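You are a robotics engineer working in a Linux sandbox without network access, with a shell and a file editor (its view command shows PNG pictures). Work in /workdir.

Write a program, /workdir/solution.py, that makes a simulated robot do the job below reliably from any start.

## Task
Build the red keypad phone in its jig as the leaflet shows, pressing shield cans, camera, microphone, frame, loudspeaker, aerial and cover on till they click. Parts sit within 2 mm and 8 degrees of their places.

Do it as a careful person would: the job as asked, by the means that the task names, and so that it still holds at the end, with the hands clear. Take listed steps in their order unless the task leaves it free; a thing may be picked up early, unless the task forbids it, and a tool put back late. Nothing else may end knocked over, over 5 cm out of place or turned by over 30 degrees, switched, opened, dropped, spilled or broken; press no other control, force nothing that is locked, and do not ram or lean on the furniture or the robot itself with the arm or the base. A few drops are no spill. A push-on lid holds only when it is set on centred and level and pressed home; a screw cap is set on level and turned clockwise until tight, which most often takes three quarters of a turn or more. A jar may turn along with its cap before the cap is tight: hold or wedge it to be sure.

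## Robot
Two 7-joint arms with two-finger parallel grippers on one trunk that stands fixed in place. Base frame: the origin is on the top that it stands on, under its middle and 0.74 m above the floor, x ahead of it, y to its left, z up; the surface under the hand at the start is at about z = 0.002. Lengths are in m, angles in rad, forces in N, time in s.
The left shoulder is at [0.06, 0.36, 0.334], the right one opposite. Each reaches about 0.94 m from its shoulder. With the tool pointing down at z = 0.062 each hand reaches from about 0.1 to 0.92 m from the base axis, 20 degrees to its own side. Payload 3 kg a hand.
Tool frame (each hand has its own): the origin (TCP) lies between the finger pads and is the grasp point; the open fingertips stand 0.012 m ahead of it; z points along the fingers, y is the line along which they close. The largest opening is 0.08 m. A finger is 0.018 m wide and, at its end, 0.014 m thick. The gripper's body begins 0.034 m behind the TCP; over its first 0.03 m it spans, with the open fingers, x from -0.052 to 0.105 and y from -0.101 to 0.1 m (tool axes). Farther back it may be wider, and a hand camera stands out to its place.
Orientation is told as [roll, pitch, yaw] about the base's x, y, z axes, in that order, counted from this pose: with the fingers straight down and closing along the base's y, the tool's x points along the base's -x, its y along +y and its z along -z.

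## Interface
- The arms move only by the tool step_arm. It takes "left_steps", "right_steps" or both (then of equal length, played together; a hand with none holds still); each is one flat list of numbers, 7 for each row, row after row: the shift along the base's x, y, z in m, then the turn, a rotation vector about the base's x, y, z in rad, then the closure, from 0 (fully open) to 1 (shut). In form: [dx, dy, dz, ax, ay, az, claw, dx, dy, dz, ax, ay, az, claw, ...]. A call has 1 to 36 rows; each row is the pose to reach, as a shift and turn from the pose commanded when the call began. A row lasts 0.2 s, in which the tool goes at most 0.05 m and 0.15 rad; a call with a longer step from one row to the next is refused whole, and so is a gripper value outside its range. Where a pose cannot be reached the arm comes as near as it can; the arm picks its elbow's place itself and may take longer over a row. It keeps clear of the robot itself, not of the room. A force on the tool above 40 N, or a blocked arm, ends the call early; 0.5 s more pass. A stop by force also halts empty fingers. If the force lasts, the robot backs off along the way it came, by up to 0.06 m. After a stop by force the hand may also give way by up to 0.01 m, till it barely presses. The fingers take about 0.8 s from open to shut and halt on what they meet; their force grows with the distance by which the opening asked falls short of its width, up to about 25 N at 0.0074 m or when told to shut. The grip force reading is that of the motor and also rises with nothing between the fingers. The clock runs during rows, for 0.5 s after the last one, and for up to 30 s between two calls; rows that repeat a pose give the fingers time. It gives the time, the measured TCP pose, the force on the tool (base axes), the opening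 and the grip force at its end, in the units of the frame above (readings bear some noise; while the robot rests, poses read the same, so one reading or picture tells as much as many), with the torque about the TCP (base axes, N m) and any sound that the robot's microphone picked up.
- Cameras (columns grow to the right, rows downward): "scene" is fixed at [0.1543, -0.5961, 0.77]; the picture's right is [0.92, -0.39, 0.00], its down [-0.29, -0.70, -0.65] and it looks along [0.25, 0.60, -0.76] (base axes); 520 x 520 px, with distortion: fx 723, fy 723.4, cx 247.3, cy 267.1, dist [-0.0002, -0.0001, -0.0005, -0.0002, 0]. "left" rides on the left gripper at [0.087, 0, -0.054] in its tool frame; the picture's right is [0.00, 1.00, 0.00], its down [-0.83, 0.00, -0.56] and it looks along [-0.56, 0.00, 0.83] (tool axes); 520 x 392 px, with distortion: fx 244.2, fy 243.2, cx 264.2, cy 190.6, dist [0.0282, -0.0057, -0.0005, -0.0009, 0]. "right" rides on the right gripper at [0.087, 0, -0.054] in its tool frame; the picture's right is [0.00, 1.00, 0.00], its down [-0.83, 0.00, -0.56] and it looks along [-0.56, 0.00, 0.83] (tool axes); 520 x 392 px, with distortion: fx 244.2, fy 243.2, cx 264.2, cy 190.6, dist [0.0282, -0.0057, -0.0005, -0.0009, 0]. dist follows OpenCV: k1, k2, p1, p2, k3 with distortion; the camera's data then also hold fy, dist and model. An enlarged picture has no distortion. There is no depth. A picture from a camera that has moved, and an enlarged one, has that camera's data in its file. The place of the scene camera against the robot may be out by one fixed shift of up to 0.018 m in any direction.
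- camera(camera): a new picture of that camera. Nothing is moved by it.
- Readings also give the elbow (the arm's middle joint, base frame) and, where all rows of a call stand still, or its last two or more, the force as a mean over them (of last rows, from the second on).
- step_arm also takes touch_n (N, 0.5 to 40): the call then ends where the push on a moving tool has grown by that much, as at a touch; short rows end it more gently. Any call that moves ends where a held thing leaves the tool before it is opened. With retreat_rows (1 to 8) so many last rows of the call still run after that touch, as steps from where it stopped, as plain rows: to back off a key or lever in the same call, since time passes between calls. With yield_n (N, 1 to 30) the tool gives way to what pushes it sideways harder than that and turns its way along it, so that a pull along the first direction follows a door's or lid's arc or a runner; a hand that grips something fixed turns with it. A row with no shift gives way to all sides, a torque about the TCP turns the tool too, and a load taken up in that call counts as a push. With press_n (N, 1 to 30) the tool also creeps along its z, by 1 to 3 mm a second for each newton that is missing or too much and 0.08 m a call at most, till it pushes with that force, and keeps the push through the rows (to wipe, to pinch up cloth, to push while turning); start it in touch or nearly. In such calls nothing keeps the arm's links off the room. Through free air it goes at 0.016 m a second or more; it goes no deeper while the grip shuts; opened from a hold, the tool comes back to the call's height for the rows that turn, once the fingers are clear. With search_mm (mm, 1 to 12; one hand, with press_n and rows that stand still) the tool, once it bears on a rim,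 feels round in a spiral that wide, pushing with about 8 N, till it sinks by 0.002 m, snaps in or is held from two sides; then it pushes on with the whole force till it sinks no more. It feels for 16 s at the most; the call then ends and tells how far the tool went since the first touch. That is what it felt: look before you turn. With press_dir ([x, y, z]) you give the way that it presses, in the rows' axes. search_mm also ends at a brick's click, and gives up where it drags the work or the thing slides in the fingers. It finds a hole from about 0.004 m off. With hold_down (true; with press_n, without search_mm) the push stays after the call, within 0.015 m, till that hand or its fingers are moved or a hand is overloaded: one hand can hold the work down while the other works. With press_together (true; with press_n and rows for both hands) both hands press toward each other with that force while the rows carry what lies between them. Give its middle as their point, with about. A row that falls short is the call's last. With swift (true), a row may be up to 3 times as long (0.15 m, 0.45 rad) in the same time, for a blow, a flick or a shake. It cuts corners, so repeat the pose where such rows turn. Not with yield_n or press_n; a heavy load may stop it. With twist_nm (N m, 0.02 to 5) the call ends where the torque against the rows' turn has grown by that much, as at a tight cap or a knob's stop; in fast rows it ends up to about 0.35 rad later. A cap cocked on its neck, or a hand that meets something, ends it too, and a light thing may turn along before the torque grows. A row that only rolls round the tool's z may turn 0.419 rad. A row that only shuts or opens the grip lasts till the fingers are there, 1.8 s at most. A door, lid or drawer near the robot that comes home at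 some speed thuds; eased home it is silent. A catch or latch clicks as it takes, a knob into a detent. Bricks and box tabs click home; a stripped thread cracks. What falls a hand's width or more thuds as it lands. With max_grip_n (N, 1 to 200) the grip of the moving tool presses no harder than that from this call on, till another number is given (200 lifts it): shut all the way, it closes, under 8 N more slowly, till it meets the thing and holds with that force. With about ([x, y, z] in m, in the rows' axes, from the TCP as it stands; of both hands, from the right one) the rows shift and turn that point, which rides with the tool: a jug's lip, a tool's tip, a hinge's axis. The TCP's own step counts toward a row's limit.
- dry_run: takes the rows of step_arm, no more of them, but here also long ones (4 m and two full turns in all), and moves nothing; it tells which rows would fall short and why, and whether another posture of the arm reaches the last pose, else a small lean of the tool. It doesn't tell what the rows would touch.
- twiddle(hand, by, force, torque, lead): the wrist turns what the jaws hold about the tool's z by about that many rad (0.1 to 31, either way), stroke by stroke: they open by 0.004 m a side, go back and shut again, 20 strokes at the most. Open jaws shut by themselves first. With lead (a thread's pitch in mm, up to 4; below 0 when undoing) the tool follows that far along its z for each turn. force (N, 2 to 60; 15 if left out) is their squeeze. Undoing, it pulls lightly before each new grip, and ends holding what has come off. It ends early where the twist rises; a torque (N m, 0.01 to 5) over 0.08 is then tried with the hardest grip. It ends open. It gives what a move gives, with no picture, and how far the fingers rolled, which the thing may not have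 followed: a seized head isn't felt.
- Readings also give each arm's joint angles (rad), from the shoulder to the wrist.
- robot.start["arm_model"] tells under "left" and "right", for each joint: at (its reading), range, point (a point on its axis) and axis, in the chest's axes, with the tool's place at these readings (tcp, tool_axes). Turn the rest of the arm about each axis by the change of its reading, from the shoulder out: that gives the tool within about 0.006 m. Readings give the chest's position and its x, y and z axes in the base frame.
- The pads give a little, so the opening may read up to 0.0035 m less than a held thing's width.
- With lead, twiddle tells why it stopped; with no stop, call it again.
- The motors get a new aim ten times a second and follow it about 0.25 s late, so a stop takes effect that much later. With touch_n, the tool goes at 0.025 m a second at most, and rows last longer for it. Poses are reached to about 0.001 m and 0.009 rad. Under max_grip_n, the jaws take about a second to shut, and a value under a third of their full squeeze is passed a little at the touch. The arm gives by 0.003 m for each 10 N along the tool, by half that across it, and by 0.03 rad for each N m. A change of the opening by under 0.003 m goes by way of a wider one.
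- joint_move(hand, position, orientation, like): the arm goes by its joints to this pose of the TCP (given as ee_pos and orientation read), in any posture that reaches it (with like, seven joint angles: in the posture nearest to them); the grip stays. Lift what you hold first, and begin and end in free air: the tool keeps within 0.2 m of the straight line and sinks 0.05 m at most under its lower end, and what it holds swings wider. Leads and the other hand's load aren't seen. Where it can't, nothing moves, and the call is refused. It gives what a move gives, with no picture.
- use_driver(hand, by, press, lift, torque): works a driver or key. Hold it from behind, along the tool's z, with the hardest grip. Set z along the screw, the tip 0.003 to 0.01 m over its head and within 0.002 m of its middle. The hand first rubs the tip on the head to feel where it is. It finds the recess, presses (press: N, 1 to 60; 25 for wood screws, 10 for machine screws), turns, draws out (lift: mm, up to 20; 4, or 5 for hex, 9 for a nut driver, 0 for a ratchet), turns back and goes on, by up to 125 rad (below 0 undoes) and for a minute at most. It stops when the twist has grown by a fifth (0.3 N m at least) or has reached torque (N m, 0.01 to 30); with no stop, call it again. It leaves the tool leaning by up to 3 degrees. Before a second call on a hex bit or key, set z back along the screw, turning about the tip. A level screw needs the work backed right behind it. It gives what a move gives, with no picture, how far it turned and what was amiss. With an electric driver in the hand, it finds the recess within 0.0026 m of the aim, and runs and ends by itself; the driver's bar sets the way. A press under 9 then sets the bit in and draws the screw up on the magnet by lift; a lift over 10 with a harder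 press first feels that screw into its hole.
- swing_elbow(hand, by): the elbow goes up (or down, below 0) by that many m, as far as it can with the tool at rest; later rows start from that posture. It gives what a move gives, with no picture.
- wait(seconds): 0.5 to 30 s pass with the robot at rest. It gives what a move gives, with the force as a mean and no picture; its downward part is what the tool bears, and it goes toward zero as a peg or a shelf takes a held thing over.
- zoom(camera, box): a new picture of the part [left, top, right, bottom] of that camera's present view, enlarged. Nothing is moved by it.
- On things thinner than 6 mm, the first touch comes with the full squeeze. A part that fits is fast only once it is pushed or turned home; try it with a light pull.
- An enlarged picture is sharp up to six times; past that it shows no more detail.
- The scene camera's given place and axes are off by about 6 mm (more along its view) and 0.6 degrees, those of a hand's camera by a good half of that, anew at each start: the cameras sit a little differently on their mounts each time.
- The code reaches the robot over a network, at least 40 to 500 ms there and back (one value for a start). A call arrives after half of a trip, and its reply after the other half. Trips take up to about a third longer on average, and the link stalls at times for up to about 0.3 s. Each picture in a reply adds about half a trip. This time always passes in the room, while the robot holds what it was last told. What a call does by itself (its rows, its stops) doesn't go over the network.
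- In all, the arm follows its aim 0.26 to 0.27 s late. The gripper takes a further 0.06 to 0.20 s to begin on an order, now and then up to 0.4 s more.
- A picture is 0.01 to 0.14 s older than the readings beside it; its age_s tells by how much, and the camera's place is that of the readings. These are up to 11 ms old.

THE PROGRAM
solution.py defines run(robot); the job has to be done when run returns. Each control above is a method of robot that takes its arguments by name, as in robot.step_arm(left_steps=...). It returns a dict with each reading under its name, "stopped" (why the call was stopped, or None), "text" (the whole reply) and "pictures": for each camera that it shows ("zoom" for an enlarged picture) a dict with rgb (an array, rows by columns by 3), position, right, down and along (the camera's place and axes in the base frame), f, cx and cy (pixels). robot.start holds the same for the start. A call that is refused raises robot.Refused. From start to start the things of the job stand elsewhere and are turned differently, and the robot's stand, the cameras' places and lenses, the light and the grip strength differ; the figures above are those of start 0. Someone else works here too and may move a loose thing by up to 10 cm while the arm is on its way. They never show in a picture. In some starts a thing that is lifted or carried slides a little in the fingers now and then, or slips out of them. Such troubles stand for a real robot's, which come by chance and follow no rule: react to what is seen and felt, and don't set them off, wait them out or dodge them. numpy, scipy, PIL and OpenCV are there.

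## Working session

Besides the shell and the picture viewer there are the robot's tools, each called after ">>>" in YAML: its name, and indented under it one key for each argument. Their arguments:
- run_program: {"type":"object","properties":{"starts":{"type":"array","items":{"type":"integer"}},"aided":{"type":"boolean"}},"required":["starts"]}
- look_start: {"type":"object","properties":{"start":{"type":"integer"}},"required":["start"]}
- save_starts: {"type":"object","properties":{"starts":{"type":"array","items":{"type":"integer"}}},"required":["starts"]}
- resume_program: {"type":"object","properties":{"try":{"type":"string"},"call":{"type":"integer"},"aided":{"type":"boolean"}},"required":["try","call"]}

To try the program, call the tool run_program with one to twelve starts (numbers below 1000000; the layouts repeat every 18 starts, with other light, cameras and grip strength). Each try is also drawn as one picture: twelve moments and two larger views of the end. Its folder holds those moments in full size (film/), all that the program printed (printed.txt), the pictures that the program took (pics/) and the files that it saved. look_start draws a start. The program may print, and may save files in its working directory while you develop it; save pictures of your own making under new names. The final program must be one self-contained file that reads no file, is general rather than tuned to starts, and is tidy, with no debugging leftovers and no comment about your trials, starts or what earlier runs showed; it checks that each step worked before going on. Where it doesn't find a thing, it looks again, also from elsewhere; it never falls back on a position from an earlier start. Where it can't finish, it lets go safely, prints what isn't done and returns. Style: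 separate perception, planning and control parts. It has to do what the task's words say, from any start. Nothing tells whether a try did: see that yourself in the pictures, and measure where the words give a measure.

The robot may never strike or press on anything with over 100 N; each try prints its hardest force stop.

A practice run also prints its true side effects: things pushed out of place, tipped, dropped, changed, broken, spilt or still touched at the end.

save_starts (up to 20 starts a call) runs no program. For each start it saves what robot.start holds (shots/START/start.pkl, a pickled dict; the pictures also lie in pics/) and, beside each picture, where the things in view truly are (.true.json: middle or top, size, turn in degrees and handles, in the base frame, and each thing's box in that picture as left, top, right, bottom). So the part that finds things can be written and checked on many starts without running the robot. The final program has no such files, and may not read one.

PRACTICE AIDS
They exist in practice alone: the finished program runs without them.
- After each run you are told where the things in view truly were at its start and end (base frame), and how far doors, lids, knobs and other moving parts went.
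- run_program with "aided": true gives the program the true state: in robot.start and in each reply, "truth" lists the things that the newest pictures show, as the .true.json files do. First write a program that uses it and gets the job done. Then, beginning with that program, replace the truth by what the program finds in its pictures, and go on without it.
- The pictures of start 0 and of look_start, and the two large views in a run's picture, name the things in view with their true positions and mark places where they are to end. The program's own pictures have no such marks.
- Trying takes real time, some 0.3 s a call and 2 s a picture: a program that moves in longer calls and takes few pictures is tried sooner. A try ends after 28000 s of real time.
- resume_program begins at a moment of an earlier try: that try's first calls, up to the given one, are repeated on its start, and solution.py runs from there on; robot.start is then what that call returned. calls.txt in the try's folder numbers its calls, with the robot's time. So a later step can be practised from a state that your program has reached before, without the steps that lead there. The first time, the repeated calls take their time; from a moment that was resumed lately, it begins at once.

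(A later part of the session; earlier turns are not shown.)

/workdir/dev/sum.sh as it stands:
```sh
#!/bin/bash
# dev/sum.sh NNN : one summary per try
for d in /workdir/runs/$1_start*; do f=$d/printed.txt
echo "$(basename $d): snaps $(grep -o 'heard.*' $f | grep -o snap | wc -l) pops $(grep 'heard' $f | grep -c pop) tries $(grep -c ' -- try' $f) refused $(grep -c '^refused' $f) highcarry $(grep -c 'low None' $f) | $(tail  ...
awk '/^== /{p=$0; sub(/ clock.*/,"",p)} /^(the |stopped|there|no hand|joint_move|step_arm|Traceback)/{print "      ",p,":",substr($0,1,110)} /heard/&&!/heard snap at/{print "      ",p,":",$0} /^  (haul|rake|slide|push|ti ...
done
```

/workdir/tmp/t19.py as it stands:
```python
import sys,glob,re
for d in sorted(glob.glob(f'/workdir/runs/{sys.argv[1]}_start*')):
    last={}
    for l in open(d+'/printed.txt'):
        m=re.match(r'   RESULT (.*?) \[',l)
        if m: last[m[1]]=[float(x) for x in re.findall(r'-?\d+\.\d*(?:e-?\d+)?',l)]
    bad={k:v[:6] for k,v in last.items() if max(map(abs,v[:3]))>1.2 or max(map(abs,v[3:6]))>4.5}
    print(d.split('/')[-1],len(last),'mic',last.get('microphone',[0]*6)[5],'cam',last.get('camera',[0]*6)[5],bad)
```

>>> run_program:
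  starts: [36,37,38,41,42,45]
  aided: true

```text
start 36: the program ran to its end; ended at 929 s after 930 calls; force stops 0; side effects: none; picture: runs/060_start36/film.png
truly, at the start (base frame, m): front shell middle [0.536, 0.316, 0.006], turned -115.0 degrees; keypad middle [0.234, 0.167, 0.015], turned -111.0 degrees; display middle [0.267, 0.24, 0.015], turned -118.0 degrees; earpiece middle [0.33, -0.062, 0.015], turned -91.0 degrees; circuit board middle [0.3, 0.315, 0.015], turned -112.0 degrees; vibration motor middle [0.282, -0.153, 0.015], turned -91.0 degrees; earphone jack middle [0.281, -0.197, 0.016], turned -91.0 degrees; torch module middle [0.236, -0.058, 0.016], turned -91.0 degrees; sim card middle [0.234, -0.184, 0.013], turned -91.0 degrees; phone battery middle [0.421, -0.308, 0.006], turned 176.0 degrees; large shield can middle [0.353, -0.277, 0.003], turned -134.0 degrees; small shield can middle [0.328, -0.156, 0.012], turned -91.0 degrees; phone camera middle [0.327, -0.198, 0.016], turned -91.0 degrees; inner frame middle [0.44, 0.156, 0.005], turned -2.0 degrees; round loudspeaker middle [0.283, -0.103, 0.016], turned -91.0 degrees; aerial middle [0.235, -0.12, 0.015], turned -91.0 degrees
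truly, at the end (base frame, m): front shell middle [0.315, 0.02, 0.016], turned -90.0 degrees; inner frame middle [0.315, 0.02, 0.022], turned -90.0 degrees; back cover middle [0.315, 0.02, 0.025], turned -90.0 degrees; microscope head middle [0.315, -0.735, 0.054], turned -6.0 degrees; gooseneck light middle [0.275, -0.453, 0.048], turned -90.0 degrees; microscope base middle [0.345, -0.595, 0.019], turned -90.0 degrees; pillar middle [0.395, -0.445, 0.086], turned -90.0 degrees; gooseneck light middle [0.335, -0.453, 0.048], turned -90.0 degrees
0.83 F -0.9
   held [ 0.64 -0.02  1.98] [-2.35  0.84  0.23] sup 0.74 w 6.60
    low 2 floor 48
   held [ 0.05 -0.03  0.03] [-0.91 -0.81  0.18] sup 0.80 w 6.60
   release at [0.   0.   2.32] F 0.2
   host inner frame -0.07 0.36 16.10 yaw -0.2 tilt 0.0
   host front shell 0.02 -0.18 10.00 yaw -0.2 tilt 0.0 sup 0.75 vis 0.19
   RESULT earphone jack [-0.26 -0.38  0.02] [0.69 1.08 0.9 ] misfit 0.52 0.16 sup 0.90 like 1.00 | true [368  36  25] yaw -89.0 tilt 0
== battery clock 831.3
 -- try battery true [ 421 -308    6] yaw 176.0 tilt 0 call 829 real 752
  plan battery 420.81 -309.53 2.00 yaw 175.8 tilt 0.0 direct ('left', 0, 'cost 2.1 open 45 turn 0', '0.00 0.00 15.60 yaw 90.0 tilt 0.0')
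   steep 0.63 -0.48 -0.81 -0.00 yaw -0.0 tilt 0.0
   found 421.37 -308.18 3.28 yaw 176.0 tilt 1.7 sup 0.79 like 0.94
  plan battery 421.37 -308.18 3.28 yaw 176.0 tilt 1.7 direct ('left', 0, 'cost 2.1 open 45 turn 0', '0.00 0.00 15.60 yaw 90.0 tilt 0.0')
   before grip [ 0.31 -0.33  0.03] sup 0.72 F -0.4
   held [-0.33  1.22 -0.93] [ 0.95 -0.78  0.12] sup 0.78 w 39.50
    low 1 floor 49
   held [ 0.04 -0.19  0.08] [-0.03  0.18  0.14] sup 0.82 w 39.50
   release at [0. 0. 0.] F 0.2
   host inner frame -0.05 -0.57 16.10 yaw -0.5 tilt 0.0
   host front shell 0.05 0.85 10.00 yaw -0.4 tilt 0.0 sup 0.79 vis 0.16
   RESULT battery [-0.07  0.28  0.55] [ 0.32  0.46 -0.37] misfit 0.37 0.86 sup 0.84 like 0.94 | true [296  20  26] yaw -91.0 tilt 0
== back cover clock 867.1
 -- try back cover None call 867 real 779
  plan back cover 447.18 -97.44 2.00 yaw -39.2 tilt 0.0 direct ('left', 0, 'cost 0.4 open 59 turn 0', '0.00 0.00 16.30 yaw -90.0 tilt 0.0')
   steep 0.55 -1.26 0.68 0.00 yaw 0.2 tilt 0.0
   found 446.66 -95.90 2.14 yaw -39.0 tilt 0.4 sup 0.87 like 0.93
  plan back cover 446.60 -95.99 2.00 yaw -39.0 tilt 0.0 direct ('left', 0, 'cost 0.4 open 59 turn 0', '0.00 0.00 16.30 yaw -90.0 tilt 0.0')
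   before grip [0.35 0.05 0.08] sup 0.84 F 0.9
   held [ 0.24 -0.17 -0.17] [0.01 0.22 0.1 ] sup 0.74 w 53.70
    low 1 floor 50
   held [-0.11 -0.09 -0.13] [-0.01 -0.08  0.02] sup 0.76 w 53.70
   release at [-0. -0.  0.] F 1.7
   RESULT back cover [ 0.25 -0.24 -1.06] [-0.88 -2.06 -0.33] misfit 0.36 0.83 sup 0.71 like 0.96 | None
    press z 32.20 F -1.0
    press z 32.00 F 2.6
    press z 32.00 F 1.5
      heard snap at call 922 step_arm
    press z 31.00 F 3.4
   RESULT back cover [ 0.11 -0.34 -0.2 ] [-0.32  0.34 -0.27] misfit 0.50 0.29 sup 0.80 like 0.97 | None
The phone is built.
clock 929.3

start 37: the program ran to its end; ended at 826 s after 734 calls; force stops 0; side effects: none; picture: runs/060_start37/film.png
truly, at the start (base frame, m): front shell middle [0.519, 0.313, 0.006], turned 101.0 degrees; keypad middle [0.148, 0.08, 0.015], turned -116.0 degrees; display middle [0.188, 0.15, 0.014], turned -123.0 degrees; earpiece middle [0.356, -0.1, 0.015], turned -89.0 degrees; circuit board middle [0.228, 0.222, 0.015], turned -117.0 degrees; vibration motor middle [0.311, -0.193, 0.015], turned -89.0 degrees; earphone jack middle [0.311, -0.237, 0.016], turned -89.0 degrees; torch module middle [0.262, -0.099, 0.016], turned -89.0 degrees; sim card middle [0.261, -0.226, 0.016], turned -87.0 degrees; phone battery middle [0.144, -0.097, 0.004], turned 80.0 degrees; large shield can middle [0.246, -0.237, 0.01], turned 130.0 degrees; small shield can middle [0.357, -0.194, 0.012], turned -89.0 degrees; phone camera middle [0.357, -0.236, 0.016], turned -89.0 degrees; inner frame middle [0.453, 0.111, 0.005], turned 149.0 degrees; round loudspeaker middle [0.31, -0.143, 0.016], turned -89.0 degrees; aerial middle [0.262, -0.161, 0.015], turned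 -89.0 degrees
truly, at the end (base frame, m): front shell middle [0.315, 0.02, 0.016], turned -90.0 degrees; circuit board middle [0.315, 0.021, 0.019], turned -90.0 degrees; vibration motor middle [0.311, -0.193, 0.015], turned -89.0 degrees; earphone jack middle [0.311, -0.237, 0.016], turned -89.0 degrees; torch module middle [0.262, -0.099, 0.016], turned -89.0 degrees; sim card middle [0.261, -0.226, 0.016], turned -87.0 degrees; phone battery middle [0.144, -0.097, 0.004], turned 80.0 degrees; large shield can middle [0.246, -0.237, 0.01], turned 130.0 degrees; small shield can middle [0.344, 0.007, 0.018], turned -90.0 degrees; phone camera middle [0.357, -0.236, 0.016], turned -89.0 degrees; microphone middle [0.31, -0.097, 0.014], turned -89.0 degrees; inner frame middle [0.453, 0.111, 0.005], turned 149.0 degrees; round loudspeaker middle [0.31, -0.143, 0.016], turned -89.0 degrees; aerial middle [0.262, -0.161, 0.015], turned -89.0 degrees; back cover middle [0.453, -0.052, 0.008], turned 14.0 degrees; microscope head middle [0.315, -0.735, 0.054], turned -6.0 degrees
0 F 19.1
the small shield can has not clicked
== small shield can clock 736.3
 -- try small shield can true [343   6  21] yaw -90.0 tilt 180 call 662 real 778
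   host circuit board -0.64 0.09 15.00 yaw 0.1 tilt 0.0
   host front shell -0.31 0.37 10.00 yaw 0.0 tilt 0.0 sup 0.81 vis 0.40
   RESULT small shield can [ 1.6  -1.14  1.67] [-0.34 -1.07 -0.26] misfit 1.97 1.84 sup 0.59 like 0.97 | true [343   6  21] yaw -90.0 tilt 180
    touch z 22.00 F 1.3
    drag z 21.70 F 1.6
== small shield can clock 758.8
 -- try small shield can true [344   8  21] yaw -90.0 tilt 180 call 676 real 802
   host circuit board -0.90 0.17 15.00 yaw -0.1 tilt 0.0
   host front shell -0.44 -0.04 10.00 yaw -0.1 tilt 0.0 sup 0.81 vis 0.25
   RESULT small shield can [-0.81 -0.57  1.8 ] [ 1.01 -0.14 -0.1 ] misfit 1.01 1.92 sup 0.62 like 0.98 | true [344   8  21] yaw -90.0 tilt 180
    press z 22.30 F -0.1
    press z 21.70 F 1.4
    press z 21.60 F 3.7
    press z 21.40 F 4.9
    press z 21.40 F 6.2
    press z 21.60 F 7.7
    press z 21.50 F 9.8
    press z 21.30 F 11.7
    press z 21.40 F 15.0
the small shield can has not clicked
== small shield can clock 785.5
 -- try small shield can true [343   8  21] yaw -90.0 tilt 180 call 698 real 827
   host circuit board -0.84 0.37 15.00 yaw 0.1 tilt 0.0
   host front shell -0.48 0.39 10.00 yaw 0.0 tilt 0.0 sup 0.80 vis 0.40
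   RESULT small shield can [-0.21 -1.33  1.7 ] [ 0.03 -0.57 -0.42] misfit 1.39 1.78 sup 0.59 like 0.97 | true [343   8  21] yaw -90.0 tilt 180
    press z 22.50 F 0.6
    press z 21.90 F 1.4
    press z 21.50 F 3.4
    press z 21.40 F 6.0
    press z 21.60 F 8.5
    press z 21.50 F 9.7
    press z 21.50 F 9.8
    press z 21.40 F 12.3
    press z 21.30 F 14.2
    press z 21.10 F 17.7
    press z 21.00 F 18.8
    press z 21.00 F 18.6
    press z 19.40 F 19.0
    press z 19.40 F 22.0
the small shield can has not clicked
== small shield can clock 817.4
 -- try small shield can true [344   7  18] yaw -90.0 tilt 180 call 725 real 861
   host circuit board -0.51 0.33 15.00 yaw 0.0 tilt 0.0
   host front shell -0.22 0.36 10.00 yaw 0.0 tilt 0.0 sup 0.81 vis 0.40
   RESULT small shield can [-1.19 -0.06  0.45] [-0.14  0.5  -0.29] misfit 0.00 0.00 sup 0.67 like 0.45 | true [344   7  18] yaw -90.0 tilt 180
the small shield can has not gone into its place
Not fitted: small shield can, large shield can, microphone, camera, inner frame, aerial, vibration motor, loudspeaker, SIM card, torch, earphone jack, battery, back cover
clock 825.7

start 38: the program ran to its end; ended at 1048 s after 973 calls; force stops 1, the hardest at 40 N; side effects: none; picture: runs/060_start38/film.png
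truly, at the start (base frame, m): front shell middle [0.45, 0.524, 0.004], turned 90.0 degrees; keypad middle [0.308, 0.24, 0.015], turned -87.0 degrees; display middle [0.308, 0.32, 0.015], turned -94.0 degrees; earpiece middle [0.291, 0.003, 0.015], turned -91.0 degrees; circuit board middle [0.308, 0.402, 0.015], turned -88.0 degrees; vibration motor middle [0.243, -0.088, 0.015], turned -91.0 degrees; earphone jack middle [0.243, -0.132, 0.016], turned -91.0 degrees; torch module middle [0.197, 0.006, 0.016], turned -91.0 degrees; sim card middle [0.195, -0.12, 0.013], turned -91.0 degrees; phone battery middle [0.405, -0.091, 0.006], turned 70.0 degrees; large shield can middle [0.375, 0.2, 0.006], turned 179.0 degrees; small shield can middle [0.289, -0.091, 0.012], turned -91.0 degrees; phone camera middle [0.289, -0.133, 0.016], turned -91.0 degrees; inner frame middle [0.443, 0.187, 0.005], turned -15.0 degrees; round loudspeaker middle [0.244, -0.039, 0.016], turned -91.0 degrees; aerial middle [0.196, -0.056, 0.015], turned -91.0 degrees
truly, at the end (base frame, m): front shell middle [0.315, 0.12, 0.016], turned -90.0 degrees; circuit board middle [0.315, 0.12, 0.019], turned -90.0 degrees; large shield can middle [0.344, 0.129, 0.02], turned 90.0 degrees; inner frame middle [0.315, 0.12, 0.022], turned -90.0 degrees; back cover middle [0.315, 0.12, 0.025], turned -90.0 degrees; microscope head middle [0.315, -0.635, 0.054], turned -6.0 degrees; focus bracket middle [0.36, -0.756, 0.025], turned -84.0 degrees
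01  0.01 -0.03] sup 0.85 F 0.0
   held [-0.03 -0.02  0.01] [ 0.04  0.07 -0.08] sup 0.73 w 6.30
    low 2 floor 47
   held [ 0.03 -0.02  0.04] [-0.26 -0.36 -0.  ] sup 0.77 w 6.30
   release at [0.   0.   0.75] F -0.6
   host inner frame -0.19 0.18 16.10 yaw 0.1 tilt 0.0
   host front shell -0.07 -0.12 10.00 yaw -0.1 tilt 0.0 sup 0.84 vis 0.17
   RESULT earphone jack [-0.02  0.01 -0.01] [ 0.59  1.42 -0.11] misfit 0.05 0.14 sup 0.87 like 0.99 | true [368 136  25] yaw -90.0 tilt 0
== battery clock 934.5
 -- try battery true [405 -91   6] yaw 70.0 tilt 0 call 867 real 819
  plan battery 404.12 -93.13 2.00 yaw 69.7 tilt 0.0 direct ('left', 0, 'cost 0.9 open 45 turn 0', '0.00 0.00 15.60 yaw 90.0 tilt 0.0')
   steep 0.57 2.15 0.86 -0.00 yaw 0.5 tilt 0.0
   found 403.88 -91.28 2.08 yaw 69.4 tilt 0.7 sup 0.79 like 0.95
  plan battery 403.75 -91.11 2.00 yaw 69.7 tilt 0.0 direct ('left', 0, 'cost 0.9 open 45 turn 0', '0.00 0.00 15.60 yaw 90.0 tilt 0.0')
   before grip [-0.03  0.77 -0.06] sup 0.81 F 0.1
   held [ 0.05 -0.25  0.07] [ 0.36 -0.    0.29] sup 0.80 w 39.30
    low None floor 48
    low 1 floor 48
   held [ 0.03  0.3  -0.3 ] [0.39 0.21 0.12] sup 0.82 w 39.30
   release at [0. 0. 0.] F 0.5
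   host inner frame -0.10 -1.07 16.10 yaw -0.1 tilt 0.0
   host front shell -0.26 0.01 10.00 yaw -0.1 tilt 0.0 sup 0.82 vis 0.16
   RESULT battery [-0.34  0.67  0.39] [-0.46  0.71  0.01] misfit 0.76 0.85 sup 0.78 like 0.96 | true [295 120  26] yaw -90.0 tilt 0
== back cover clock 978.5
 -- try back cover None call 911 real 855
  plan back cover 431.71 28.62 2.00 yaw -5.0 tilt 0.0 direct ('left', 0, 'cost 1.7 open 59 turn 0', '0.00 0.00 16.30 yaw -90.0 tilt 0.0')
   steep 0.75 0.54 0.10 0.00 yaw -0.0 tilt 0.0
   found 432.21 28.82 1.93 yaw -5.0 tilt 0.4 sup 0.91 like 0.98
  plan back cover 432.19 28.82 2.00 yaw -5.0 tilt 0.0 direct ('left', 0, 'cost 1.8 open 59 turn 0', '0.00 0.00 16.30 yaw -90.0 tilt 0.0')
   before grip [ 0.24  0.02 -0.01] sup 0.87 F -0.1
   held [ 0.75 -0.1  -0.18] [-0.04  0.05  0.21] sup 0.81 w 53.70
    low 1 floor 49
   held [0.06 0.07 0.05] [ 0.01 -0.11  0.04] sup 0.77 w 53.70
   release at [0. 0. 0.] F 0.5
   RESULT back cover [-0.05 -0.14  0.6 ] [ 0.08  1.09 -0.28] misfit 0.32 1.19 sup 0.88 like 0.96 | None
    press z 32.50 F 0.0
    press z 32.20 F 3.3
      heard snap at call 965 step_arm
    press z 31.10 F 4.6
   RESULT back cover [ 0.43  0.12 -0.24] [ 0.16  0.21 -0.23] misfit 0.60 0.03 sup 0.84 like 0.95 | None
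The phone is built.
clock 1048.1

start 41: the program ran to its end; ended at 1029 s after 970 calls; force stops 0; side effects: none; picture: runs/060_start41/film.png
truly, at the start (base frame, m): front shell middle [0.429, 0.303, 0.006], turned 15.0 degrees; keypad middle [0.242, 0.151, 0.015], turned -78.0 degrees; display middle [0.23, 0.23, 0.015], turned -85.0 degrees; earpiece middle [0.33, -0.128, 0.015], turned -88.0 degrees; circuit board middle [0.218, 0.311, 0.015], turned -79.0 degrees; vibration motor middle [0.288, -0.221, 0.015], turned -88.0 degrees; earphone jack middle [0.29, -0.265, 0.016], turned -88.0 degrees; torch module middle [0.236, -0.13, 0.016], turned -88.0 degrees; sim card middle [0.241, -0.255, 0.013], turned -88.0 degrees; phone battery middle [0.43, -0.266, 0.006], turned -170.0 degrees; large shield can middle [0.318, 0.12, 0.006], turned -166.0 degrees; small shield can middle [0.334, -0.222, 0.012], turned -88.0 degrees; phone camera middle [0.335, -0.263, 0.016], turned -88.0 degrees; inner frame middle [0.44, 0.125, 0.005], turned -19.0 degrees; round loudspeaker middle [0.286, -0.171, 0.016], turned -88.0 degrees; aerial middle [0.238, -0.191, 0.015], turned -88.0 degrees
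truly, at the end (base frame, m): front shell middle [0.315, 0.02, 0.016], turned -90.0 degrees; inner frame middle [0.315, 0.02, 0.022], turned -91.0 degrees; back cover middle [0.315, 0.02, 0.025], turned -91.0 degrees; microscope head middle [0.315, -0.735, 0.054], turned -6.0 degrees; gooseneck light middle [0.275, -0.453, 0.048], turned -90.0 degrees; microscope base middle [0.345, -0.595, 0.019], turned -90.0 degrees; pillar middle [0.395, -0.445, 0.086], turned -90.0 degrees; gooseneck light middle [0.335, -0.453, 0.048], turned -90.0 degrees
p 0.72 like 0.99 | true [367  34  25] yaw -91.0 tilt 0
    touch z 26.90 F 1.9
    drag z 26.70 F 3.5
== earphone jack clock 926.4
 -- try earphone jack true [367  34  25] yaw -91.0 tilt 0 call 866 real 813
   host inner frame 0.10 -0.19 16.10 yaw -0.7 tilt 0.0
   host front shell 0.33 -0.61 10.00 yaw -0.2 tilt 0.0 sup 0.70 vis 0.22
   RESULT earphone jack [ 0.27 -0.33  0.51] [-2.64 -1.07 -0.31] misfit 0.33 0.86 sup 0.80 like 0.99 | true [367  34  25] yaw -91.0 tilt 0
== battery clock 932.0
 -- try battery true [ 430 -266    6] yaw -170.0 tilt 0 call 874 real 818
  plan battery 430.28 -266.43 2.00 yaw -170.0 tilt 0.0 direct ('left', 0, 'cost 0.3 open 45 turn 0', '0.00 0.00 15.60 yaw 90.0 tilt 0.0')
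   steep 0.61 -0.20 0.42 -0.00 yaw -0.4 tilt 0.0
   found 430.71 -266.83 1.89 yaw -170.6 tilt 0.4 sup 0.84 like 0.95
  plan battery 430.78 -266.70 2.00 yaw -170.7 tilt 0.0 direct ('left', 0, 'cost 0.3 open 45 turn 0', '0.00 0.00 15.60 yaw 90.0 tilt 0.0')
   before grip [-0.03  0.24  0.24] sup 0.84 F 0.1
   held [-0.29  0.51 -0.47] [ 0.59 -0.    0.27] sup 0.85 w 39.20
    low 2 floor 48
   held [-0.01 -0.17  0.04] [-0.01  0.08  0.01] sup 0.82 w 39.20
   release at [ 0. -0.  0.] F 1.0
   host inner frame 0.22 -0.73 16.10 yaw -0.5 tilt 0.0
   host front shell 0.32 -0.34 10.00 yaw 0.0 tilt 0.0 sup 0.81 vis 0.17
   RESULT battery [-0.05  0.47  0.41] [ 0.46 -0.16  0.13] misfit 0.49 0.69 sup 0.86 like 0.95 | true [296  20  26] yaw -90.0 tilt 0
== back cover clock 975.9
 -- try back cover None call 922 real 851
  plan back cover 447.08 -77.22 2.00 yaw -4.0 tilt 0.0 direct ('left', 0, 'cost 0.8 open 59 turn 0', '0.00 0.00 16.30 yaw -90.0 tilt 0.0')
   steep 0.77 -0.05 0.12 -0.00 yaw -0.1 tilt 0.0
   found 447.06 -76.91 1.80 yaw -4.0 tilt 0.3 sup 0.89 like 0.99
  plan back cover 447.08 -76.80 2.00 yaw -4.1 tilt 0.0 direct ('left', 0, 'cost 0.8 open 59 turn 0', '0.00 0.00 16.30 yaw -90.0 tilt 0.0')
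   before grip [-0.07 -0.21  0.07] sup 0.89 F 0.2
   held [-0.02 -0.1  -0.13] [ 0.04  0.6  -0.37] sup 0.81 w 53.80
    low 1 floor 50
   held [ 0.32 -0.52 -0.46] [-0.28  0.05  0.5 ] sup 0.81 w 53.80
   release at [-0.  0.  0.] F 5.1
   RESULT back cover [-0.2   0.29  0.33] [ 0.21  1.38 -0.53] misfit 0.59 1.20 sup 0.88 like 0.94 | None
    press z 32.40 F 0.1
    press z 32.10 F 4.0
      heard snap at call 960 step_arm
    press z 30.90 F 5.4
   RESULT back cover [ 0.2  -0.01 -0.5 ] [ 0.11  0.07 -0.51] misfit 0.51 -0.34 sup 0.84 like 0.97 | None
The phone is built.
clock 1028.6

start 42: the program ran to its end; ended at 1102 s after 1065 calls; force stops 0; side effects: none; picture: runs/060_start42/film.png
truly, at the start (base frame, m): front shell middle [0.448, 0.298, 0.006], turned 145.0 degrees; keypad middle [0.279, 0.132, 0.015], turned -85.0 degrees; display middle [0.276, 0.212, 0.015], turned -92.0 degrees; earpiece middle [0.301, -0.118, 0.015], turned -88.0 degrees; circuit board middle [0.272, 0.294, 0.015], turned -86.0 degrees; earphone jack middle [0.259, -0.255, 0.016], turned -88.0 degrees; torch module middle [0.207, -0.119, 0.016], turned -88.0 degrees; sim card middle [0.21, -0.245, 0.013], turned -88.0 degrees; phone battery middle [0.188, 0.0, 0.005], turned -140.0 degrees; large shield can middle [0.353, 0.184, 0.006], turned -15.0 degrees; small shield can middle [0.303, -0.212, 0.012], turned -88.0 degrees; inner frame middle [0.422, 0.127, 0.005], turned 7.0 degrees; round loudspeaker middle [0.256, -0.161, 0.016], turned -88.0 degrees; aerial middle [0.208, -0.181, 0.015], turned -88.0 degrees; back cover middle [0.427, -0.059, 0.008], turned -28.0 degrees; pillar middle [0.395, -0.445, 0.086], turned -90.0 degrees
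truly, at the end (base frame, m): front shell middle [0.315, 0.02, 0.016], turned -90.0 degrees; inner frame middle [0.315, 0.02, 0.022], turned -90.0 degrees; back cover middle [0.315, 0.02, 0.025], turned -90.0 degrees; microscope head middle [0.315, -0.735, 0.054], turned -6.0 degrees; gooseneck light middle [0.275, -0.454, 0.048], turned -90.0 degrees; microscope base middle [0.345, -0.595, 0.019], turned -90.0 degrees; pillar middle [0.395, -0.445, 0.086], turned -90.0 degrees; gooseneck light middle [0.335, -0.454, 0.048], turned -90.0 degrees
oor 47
refused
refused
   held [ 0.05 -0.03 -0.  ] [-0.1  -0.44  0.39] sup 0.81 w 6.60
   release at [-0.    0.    0.04] F 0.2
   host inner frame -0.19 0.37 16.10 yaw 0.3 tilt 0.0
   host front shell 0.16 0.03 10.00 yaw 0.3 tilt 0.0 sup 0.77 vis 0.17
   RESULT earphone jack [ 0.52 -0.06  0.19] [0.86 0.17 0.76] misfit 0.58 0.29 sup 0.88 like 0.99 | true [368  35  25] yaw -89.0 tilt 0
== battery clock 1014.7
 -- try battery true [188   0   5] yaw -140.0 tilt 2 call 980 real 883
  plan battery 187.67 -0.60 2.00 yaw -140.8 tilt 0.0 direct ('right', 0, 'cost 3.8 open 45 turn 0', '0.00 0.00 15.60 yaw -90.0 tilt 0.0')
   steep 0.56 -0.68 0.06 -0.00 yaw 0.6 tilt 0.0
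   found 188.42 -0.33 1.69 yaw -140.2 tilt 2.9 sup 0.78 like 0.91
  plan battery 188.42 -0.33 1.69 yaw -140.2 tilt 2.9 direct ('right', 0, 'cost 4.8 open 45 turn 0', '0.00 0.00 15.60 yaw -90.0 tilt 0.0')
   before grip [ 0.09 -0.31 -0.16] sup 0.73 F -0.1
   held [-0.1  -1.18 -0.71] [-0.85 -0.    0.29] sup 0.81 w 39.40
    low 1 floor 50
   held [-0.08  0.68  0.45] [0.02 0.05 0.16] sup 0.74 w 39.40
   release at [-0. -0.  0.] F 0.2
   host inner frame -0.13 -0.06 16.10 yaw -0.2 tilt 0.0
   host front shell -0.21 0.30 10.00 yaw 0.0 tilt 0.0 sup 0.83 vis 0.12
   RESULT battery [0.05 0.23 0.62] [ 0.29 -0.01  0.11] misfit 0.25 0.76 sup 0.71 like 0.91 | true [297  20  26] yaw -90.0 tilt 0
== back cover clock 1047.7
 -- try back cover true [427 -59   8] yaw -28.0 tilt 0 call 1016 real 908
  plan back cover 426.41 -59.62 2.00 yaw -27.7 tilt 0.0 direct ('right', 0, 'cost 0.6 open 59 turn 0', '0.00 0.00 16.30 yaw 90.0 tilt 0.0')
   steep 0.67 0.71 0.44 0.00 yaw -0.2 tilt 0.0
   found 427.30 -59.42 1.77 yaw -27.9 tilt 0.3 sup 0.83 like 0.99
  plan back cover 427.14 -59.45 2.00 yaw -27.8 tilt 0.0 direct ('right', 0, 'cost 0.6 open 59 turn 0', '0.00 0.00 16.30 yaw 90.0 tilt 0.0')
   before grip [-0.01  0.36  0.11] sup 0.74 F 0.4
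   held [ 0.24  0.21 -0.37] [0.22 0.14 0.06] sup 0.73 w 53.80
    low 1 floor 50
   held [ 0.07  0.01 -0.07] [ 0.04 -0.15 -0.05] sup 0.73 w 53.80
   release at [-0. -0.  0.] F -0.6
   RESULT back cover [-0.01 -0.11  0.61] [ 0.37 -0.4  -0.4 ] misfit 0.39 1.20 sup 0.78 like 0.99 | true [315  20  27] yaw -90.0 tilt 0
    press z 32.30 F -0.5
    press z 32.10 F 2.0
      heard snap at call 1054 step_arm
    press z 30.80 F 2.4
   RESULT back cover [-0.28 -0.37  0.04] [-0.2  -0.01 -0.2 ] misfit 0.56 0.26 sup 0.79 like 0.98 | true [315  20  25] yaw -90.0 tilt 0
The phone is built.
clock 1101.7

start 45: the program ran to its end; ended at 1040 s after 987 calls; force stops 0; side effects: none; picture: runs/060_start45/film.png
truly, at the start (base frame, m): front shell middle [0.509, 0.274, 0.006], turned 5.0 degrees; keypad middle [0.323, 0.146, 0.015], turned -73.0 degrees; display middle [0.304, 0.224, 0.015], turned -80.0 degrees; earpiece middle [0.227, -0.076, 0.015], turned -54.0 degrees; circuit board middle [0.284, 0.303, 0.015], turned -74.0 degrees; vibration motor middle [0.243, -0.177, 0.015], turned -54.0 degrees; earphone jack middle [0.269, -0.213, 0.016], turned -54.0 degrees; torch module middle [0.149, -0.129, 0.016], turned -54.0 degrees; sim card middle [0.223, -0.231, 0.013], turned -54.0 degrees; phone battery middle [0.394, -0.245, 0.006], turned 41.0 degrees; large shield can middle [0.496, 0.057, 0.01], turned -57.0 degrees; small shield can middle [0.282, -0.152, 0.012], turned -54.0 degrees; phone camera middle [0.306, -0.186, 0.016], turned -54.0 degrees; microphone middle [0.187, -0.099, 0.014], turned -54.0 degrees; inner frame middle [0.485, 0.099, 0.005], turned -5.0 degrees; round loudspeaker middle [0.214, -0.137, 0.016], turned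 -54.0 degrees
truly, at the end (base frame, m): front shell middle [0.315, 0.02, 0.016], turned -90.0 degrees; large shield can middle [0.344, 0.03, 0.02], turned -90.0 degrees; inner frame middle [0.315, 0.02, 0.022], turned -90.0 degrees; back cover middle [0.315, 0.02, 0.025], turned -90.0 degrees
0.09 -0.76 -0.06] sup 0.84 F -0.3
   held [ 0.31 -0.01  0.3 ] [ 1.55 -1.53 -0.14] sup 0.70 w 6.10
    low 1 floor 48
   held [ 0.22 -0.02  0.03] [-0.01 -1.07  0.14] sup 0.74 w 6.00
   release at [ 0.  -0.   0.4] F 1.0
   host inner frame -0.18 0.10 16.10 yaw -0.1 tilt 0.0
   host front shell 0.04 -0.24 10.00 yaw -0.3 tilt 0.0 sup 0.86 vis 0.17
   RESULT earphone jack [-0.    0.3   0.32] [ 0.98  0.99 -0.19] misfit 0.27 0.48 sup 0.89 like 1.00 | true [368  35  25] yaw -90.0 tilt 0
== battery clock 940.4
 -- try battery true [ 394 -245    6] yaw 41.0 tilt 0 call 888 real 818
  plan battery 393.64 -245.66 2.00 yaw 41.3 tilt 0.0 direct ('left', 0, 'cost 0.5 open 45 turn 0', '0.00 0.00 15.60 yaw -90.0 tilt 0.0')
   steep 0.62 0.24 0.31 0.00 yaw -0.2 tilt 0.0
   found 393.67 -245.05 2.65 yaw 41.2 tilt 0.6 sup 0.78 like 0.96
  plan battery 394.20 -245.51 2.00 yaw 41.5 tilt 0.0 direct ('left', 0, 'cost 0.5 open 45 turn 0', '0.00 0.00 15.60 yaw -90.0 tilt 0.0')
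   before grip [-0.28  0.01  0.02] sup 0.81 F 0.1
   held [ 0.44 -0.58 -0.38] [-0.11 -0.23  0.09] sup 0.82 w 39.30
    low 1 floor 48
   held [-0.16  0.45  0.29] [0.18 0.16 0.01] sup 0.77 w 39.30
   release at [-0.  0.  0.] F 0.5
   host inner frame 0.11 -0.18 16.10 yaw -0.1 tilt 0.0
   host front shell 0.07 -0.02 10.00 yaw -0.1 tilt 0.0 sup 0.89 vis 0.12
   RESULT battery [-0.16  0.03  0.24] [ 0.09  0.33 -0.1 ] misfit 0.18 0.40 sup 0.72 like 0.95 | true [297  20  26] yaw -90.0 tilt 0
== back cover clock 978.3
 -- try back cover None call 925 real 844
  plan back cover 473.35 -48.46 2.00 yaw 15.6 tilt 0.0 direct ('left', 0, 'cost 1.5 open 59 turn 0', '0.00 0.00 16.30 yaw -90.0 tilt 0.0')
   steep 0.78 -0.03 -0.68 0.00 yaw -0.1 tilt 0.0
   found 473.62 -48.98 2.18 yaw 15.5 tilt 0.6 sup 0.92 like 0.99
  plan back cover 473.78 -49.22 2.00 yaw 15.4 tilt 0.0 direct ('left', 0, 'cost 1.5 open 59 turn 0', '0.00 0.00 16.30 yaw -90.0 tilt 0.0')
   before grip [-0.11  0.01 -0.14] sup 0.92 F 0.5
   held [ 0.96 -0.29 -0.17] [-0.07 -0.04  0.31] sup 0.85 w 53.30
    low 1 floor 50
   held [-0.41 -0.35 -0.38] [-0.06  0.75 -0.29] sup 0.82 w 53.30
   release at [ 0. -0.  0.] F 0.0
   RESULT back cover [ 0.2  -0.2   0.42] [-0.05  0.85  0.1 ] misfit 0.40 0.87 sup 0.89 like 0.94 | None
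    press z 32.20 F 1.6
    press z 32.00 F 2.2
      heard snap at call 978 step_arm
    press z 31.10 F 2.5
   RESULT back cover [-0.38 -0.3   0.19] [-0.47  0.32 -0.21] misfit 0.55 0.85 sup 0.86 like 0.95 | None
The phone is built.
clock 1040.2
```

```bash
cd /workdir; dev/sum.sh 060 14; python tmp/t19.py 060; grep -n -A32 "== small shield can" runs/060_start37/printed.txt | head -70 | cut -c1-190
```

```text
060_start36: snaps 8 pops 0 tries 20 refused 0 highcarry 0 | The phone is built. clock 929.3 
060_start37: snaps 0 pops 0 tries 22 refused 0 highcarry 0 | Not fitted: small shield can, large shield can, microphone, camera, inner frame, aerial, v
      1        == small shield can : stopped (right hand): the held thing left the tool; the commanded pose is now the measured one
      6        == small shield can : the small shield can has not clicked
      1        == small shield can : the small shield can has not gone into its place
      4        == small shield can : the small shield can has not clicked
      1        == small shield can : the small shield can has not gone into its place
060_start38: snaps 8 pops 0 tries 19 refused 0 highcarry 3 | The phone is built. clock 1048.1 
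      1        == front shell : stopped (left hand): the force on the tool passed its limit at 40 N (the readings are from after the stop); th
060_start41: snaps 8 pops 0 tries 19 refused 2 highcarry 2 | The phone is built. clock 1028.6 
060_start42: snaps 8 pops 0 tries 22 refused 2 highcarry 2 | The phone is built. clock 1101.7 
      1        == small shield can : stopped (left hand): the held thing left the tool; the commanded pose is now the measured one
      1        == aerial : stopped (left hand): the held thing left the tool; the commanded pose is now the measured one
060_start45: snaps 8 pops 0 tries 21 refused 1 highcarry 2 | The phone is built. clock 1040.2 
      1        == inner frame : stopped (left hand): the held thing left the tool; the commanded pose is now the measured one
060_start36 18 mic -0.52 cam -0.34 {}
060_start37 6 mic 0 cam 0 {}
060_start38 18 mic 0.46 cam -1.21 {}
060_start41 18 mic 3.9 cam 0.15 {}
060_start42 18 mic -0.03 cam 0.72 {}
060_start45 18 mic -0.21 cam 0.99 {}
72:== small shield can clock 344.6
73- -- try small shield can true [ 357 -194   12] yaw -89.0 tilt 0 call 319 real 349
74-  plan small shield can 355.94 -195.74 11.30 yaw -89.5 tilt 0.0 direct ('right', 1, 'cost 2.0 open 18 turn 0', '0.00 0.00 12.70 yaw 180.0 tilt 0.0')
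75-   steep 0.83 -1.69 0.61 -0.00 yaw 0.3 tilt 0.0
76-   found 356.49 -194.06 11.09 yaw -89.2 tilt 0.7 sup 0.90 like 1.00
77-  plan small shield can 356.41 -194.20 11.30 yaw -89.1 tilt 0.0 direct ('right', 1, 'cost 1.9 open 18 turn 0', '0.00 0.00 12.70 yaw 180.0 tilt 0.0')
78-   before grip [-0.18 -0.08 -0.06] sup 0.90 F 0.7
79-   held [-0.02  0.06  1.12] [ 3.56 -0.84 -0.21] sup 0.52 w 12.30
80-    low 1 floor 38
81-      stopped stopped (right hand): the held thing left the tool; the commanded pose is now the measured one at call 337 joint_move
82-stopped (right hand): the held thing left the tool; the commanded pose is now the measured one
83:== small shield can clock 365.8
84- -- try small shield can true [359 -56   3] yaw -94.0 tilt 180 call 339 real 366
85-  plan small shield can 354.22 -25.41 11.45 yaw -89.6 tilt 0.0 direct ('left', 1, 'cost 2.9 open 18 turn 0', '0.00 0.00 12.70 yaw 0.0 tilt 0.0')
86-   steep 0.07 -7.11 19.65 -0.00 yaw -0.4 tilt 0.0
87-  plan small shield can 360.47 -54.50 11.30 yaw -94.1 tilt 0.0 direct ('left', 1, 'cost 1.4 open 18 turn 0', '0.00 0.00 12.70 yaw 0.0 tilt 0.0')
88-   steep 0.26 0.77 -2.43 -0.00 yaw 0.9 tilt 0.0
89-   found 358.85 -55.31 2.22 yaw -94.1 tilt 1.1 sup 0.62 like 0.99
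90-  plan small shield can 358.99 -55.32 2.00 yaw -94.1 tilt 0.0 direct ('left', 1, 'cost 1.4 open 18 turn 0', '0.00 0.00 12.70 yaw 0.0 tilt 0.0')
91-   before grip [0.13 0.18 0.09] sup 0.74 F 0.9
92-   held [-0.03  0.19  0.33] [-0.24  0.5   0.29] sup 0.68 w 12.40
93-    low 1 floor 38
94-   held [-0.01 -0.02 -0.07] [ 0.55 -0.46  0.18] sup 0.70 w 12.40
95-   release at [ 0.   -0.    2.11] F 0.0
96-   host circuit board -0.54 0.03 15.00 yaw 0.1 tilt 0.0
97-   host front shell -0.34 0.31 10.00 yaw -0.0 tilt 0.0 sup 0.81 vis 0.40
98-   RESULT small shield can [0.57 0.13 1.8 ] [ 0.16 -0.62 -0.34] misfit 0.60 1.90 sup 0.62 like 0.97 | true [344   7  21] yaw -90.0 tilt 180
99-    press z 22.40 F 0.8
100-    press z 21.90 F 1.9
101-    press z 21.80 F 3.4
102-    press z 21.70 F 4.9
103-    press z 21.60 F 7.4
104-    press z 21.60 F 8.0
105-    press z 21.40 F 9.9
106-    press z 21.30 F 14.8
107-the small shield can has not clicked
108:== small shield can clock 458.2
109- -- try small shield can true [344   6  21] yaw -90.0 tilt 180 call 435 real 465
110-   host circuit board -0.49 -0.10 15.00 yaw 0.1 tilt 0.0
111-   host front shell -0.42 0.44 10.00 yaw 0.0 tilt 0.0 sup 0.83 vis 0.40
112-   RESULT small shield can [1.42 0.5  1.7 ] [ 0.05 -0.95 -0.21] misfit 1.51 1.83 sup 0.62 like 0.97 | true [344   6  21] yaw -90.0 tilt 180
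113-    press z 22.30 F 0.2
114-    press z 21.70 F 2.3
115-    press z 21.70 F 3.6
116-    press z 21.50 F 5.0
117-    press z 21.40 F 8.6
118-    press z 21.30 F 9.4
119-    press z 21.20 F 12.3
120-    press z 21.10 F 14.3
121-    press z 21.20 F 15.0
122-    press z 21.20 F 16.8
123-    press z 21.10 F 19.0
124-    press z 21.20 F 20.7
125-the small shield can has not clicked
126:== small shield can clock 487.9
127- -- try small shield can true [345   6  20] yaw -90.0 tilt 180 call 460 real 502
128-   host circuit board -0.67 0.16 15.00 yaw 0.1 tilt 0.0
129-   host front shell -0.33 0.41 10.00 yaw 0.0 tilt 0.0 sup 0.82 vis 0.40
130-   RESULT small shield can [0.71 0.09 1.58] [-0.   -0.6  -0.25] misfit 0.72 1.66 sup 0.62 like 0.96 | true [344   7  21] yaw -90.0 tilt 180
131-    touch z 21.80 F 3.1
132-    drag z 21.60 F 2.4
133:== small shield can clock 510.7
134- -- try small shield can true [344   8  21] yaw -90.0 tilt 180 call 474 real 529
135-   host circuit board -0.81 0.19 15.00 yaw -0.0 tilt 0.0
136-   host front shell -0.48 0.45 10.00 yaw -0.1 tilt 0.0 sup 0.80 vis 0.25
137-   RESULT small shield can [-0.63  0.18  1.73] [ 0.91 -0.02 -0.07] misfit 0.66 1.84 sup 0.62 like 0.98 | true [344   8  21] yaw -90.0 tilt 180
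138-    press z 22.30 F -1.1
139-    press z 21.90 F 2.2
140-    press z 21.80 F 2.5
141-    press z 21.50 F 5.4
```

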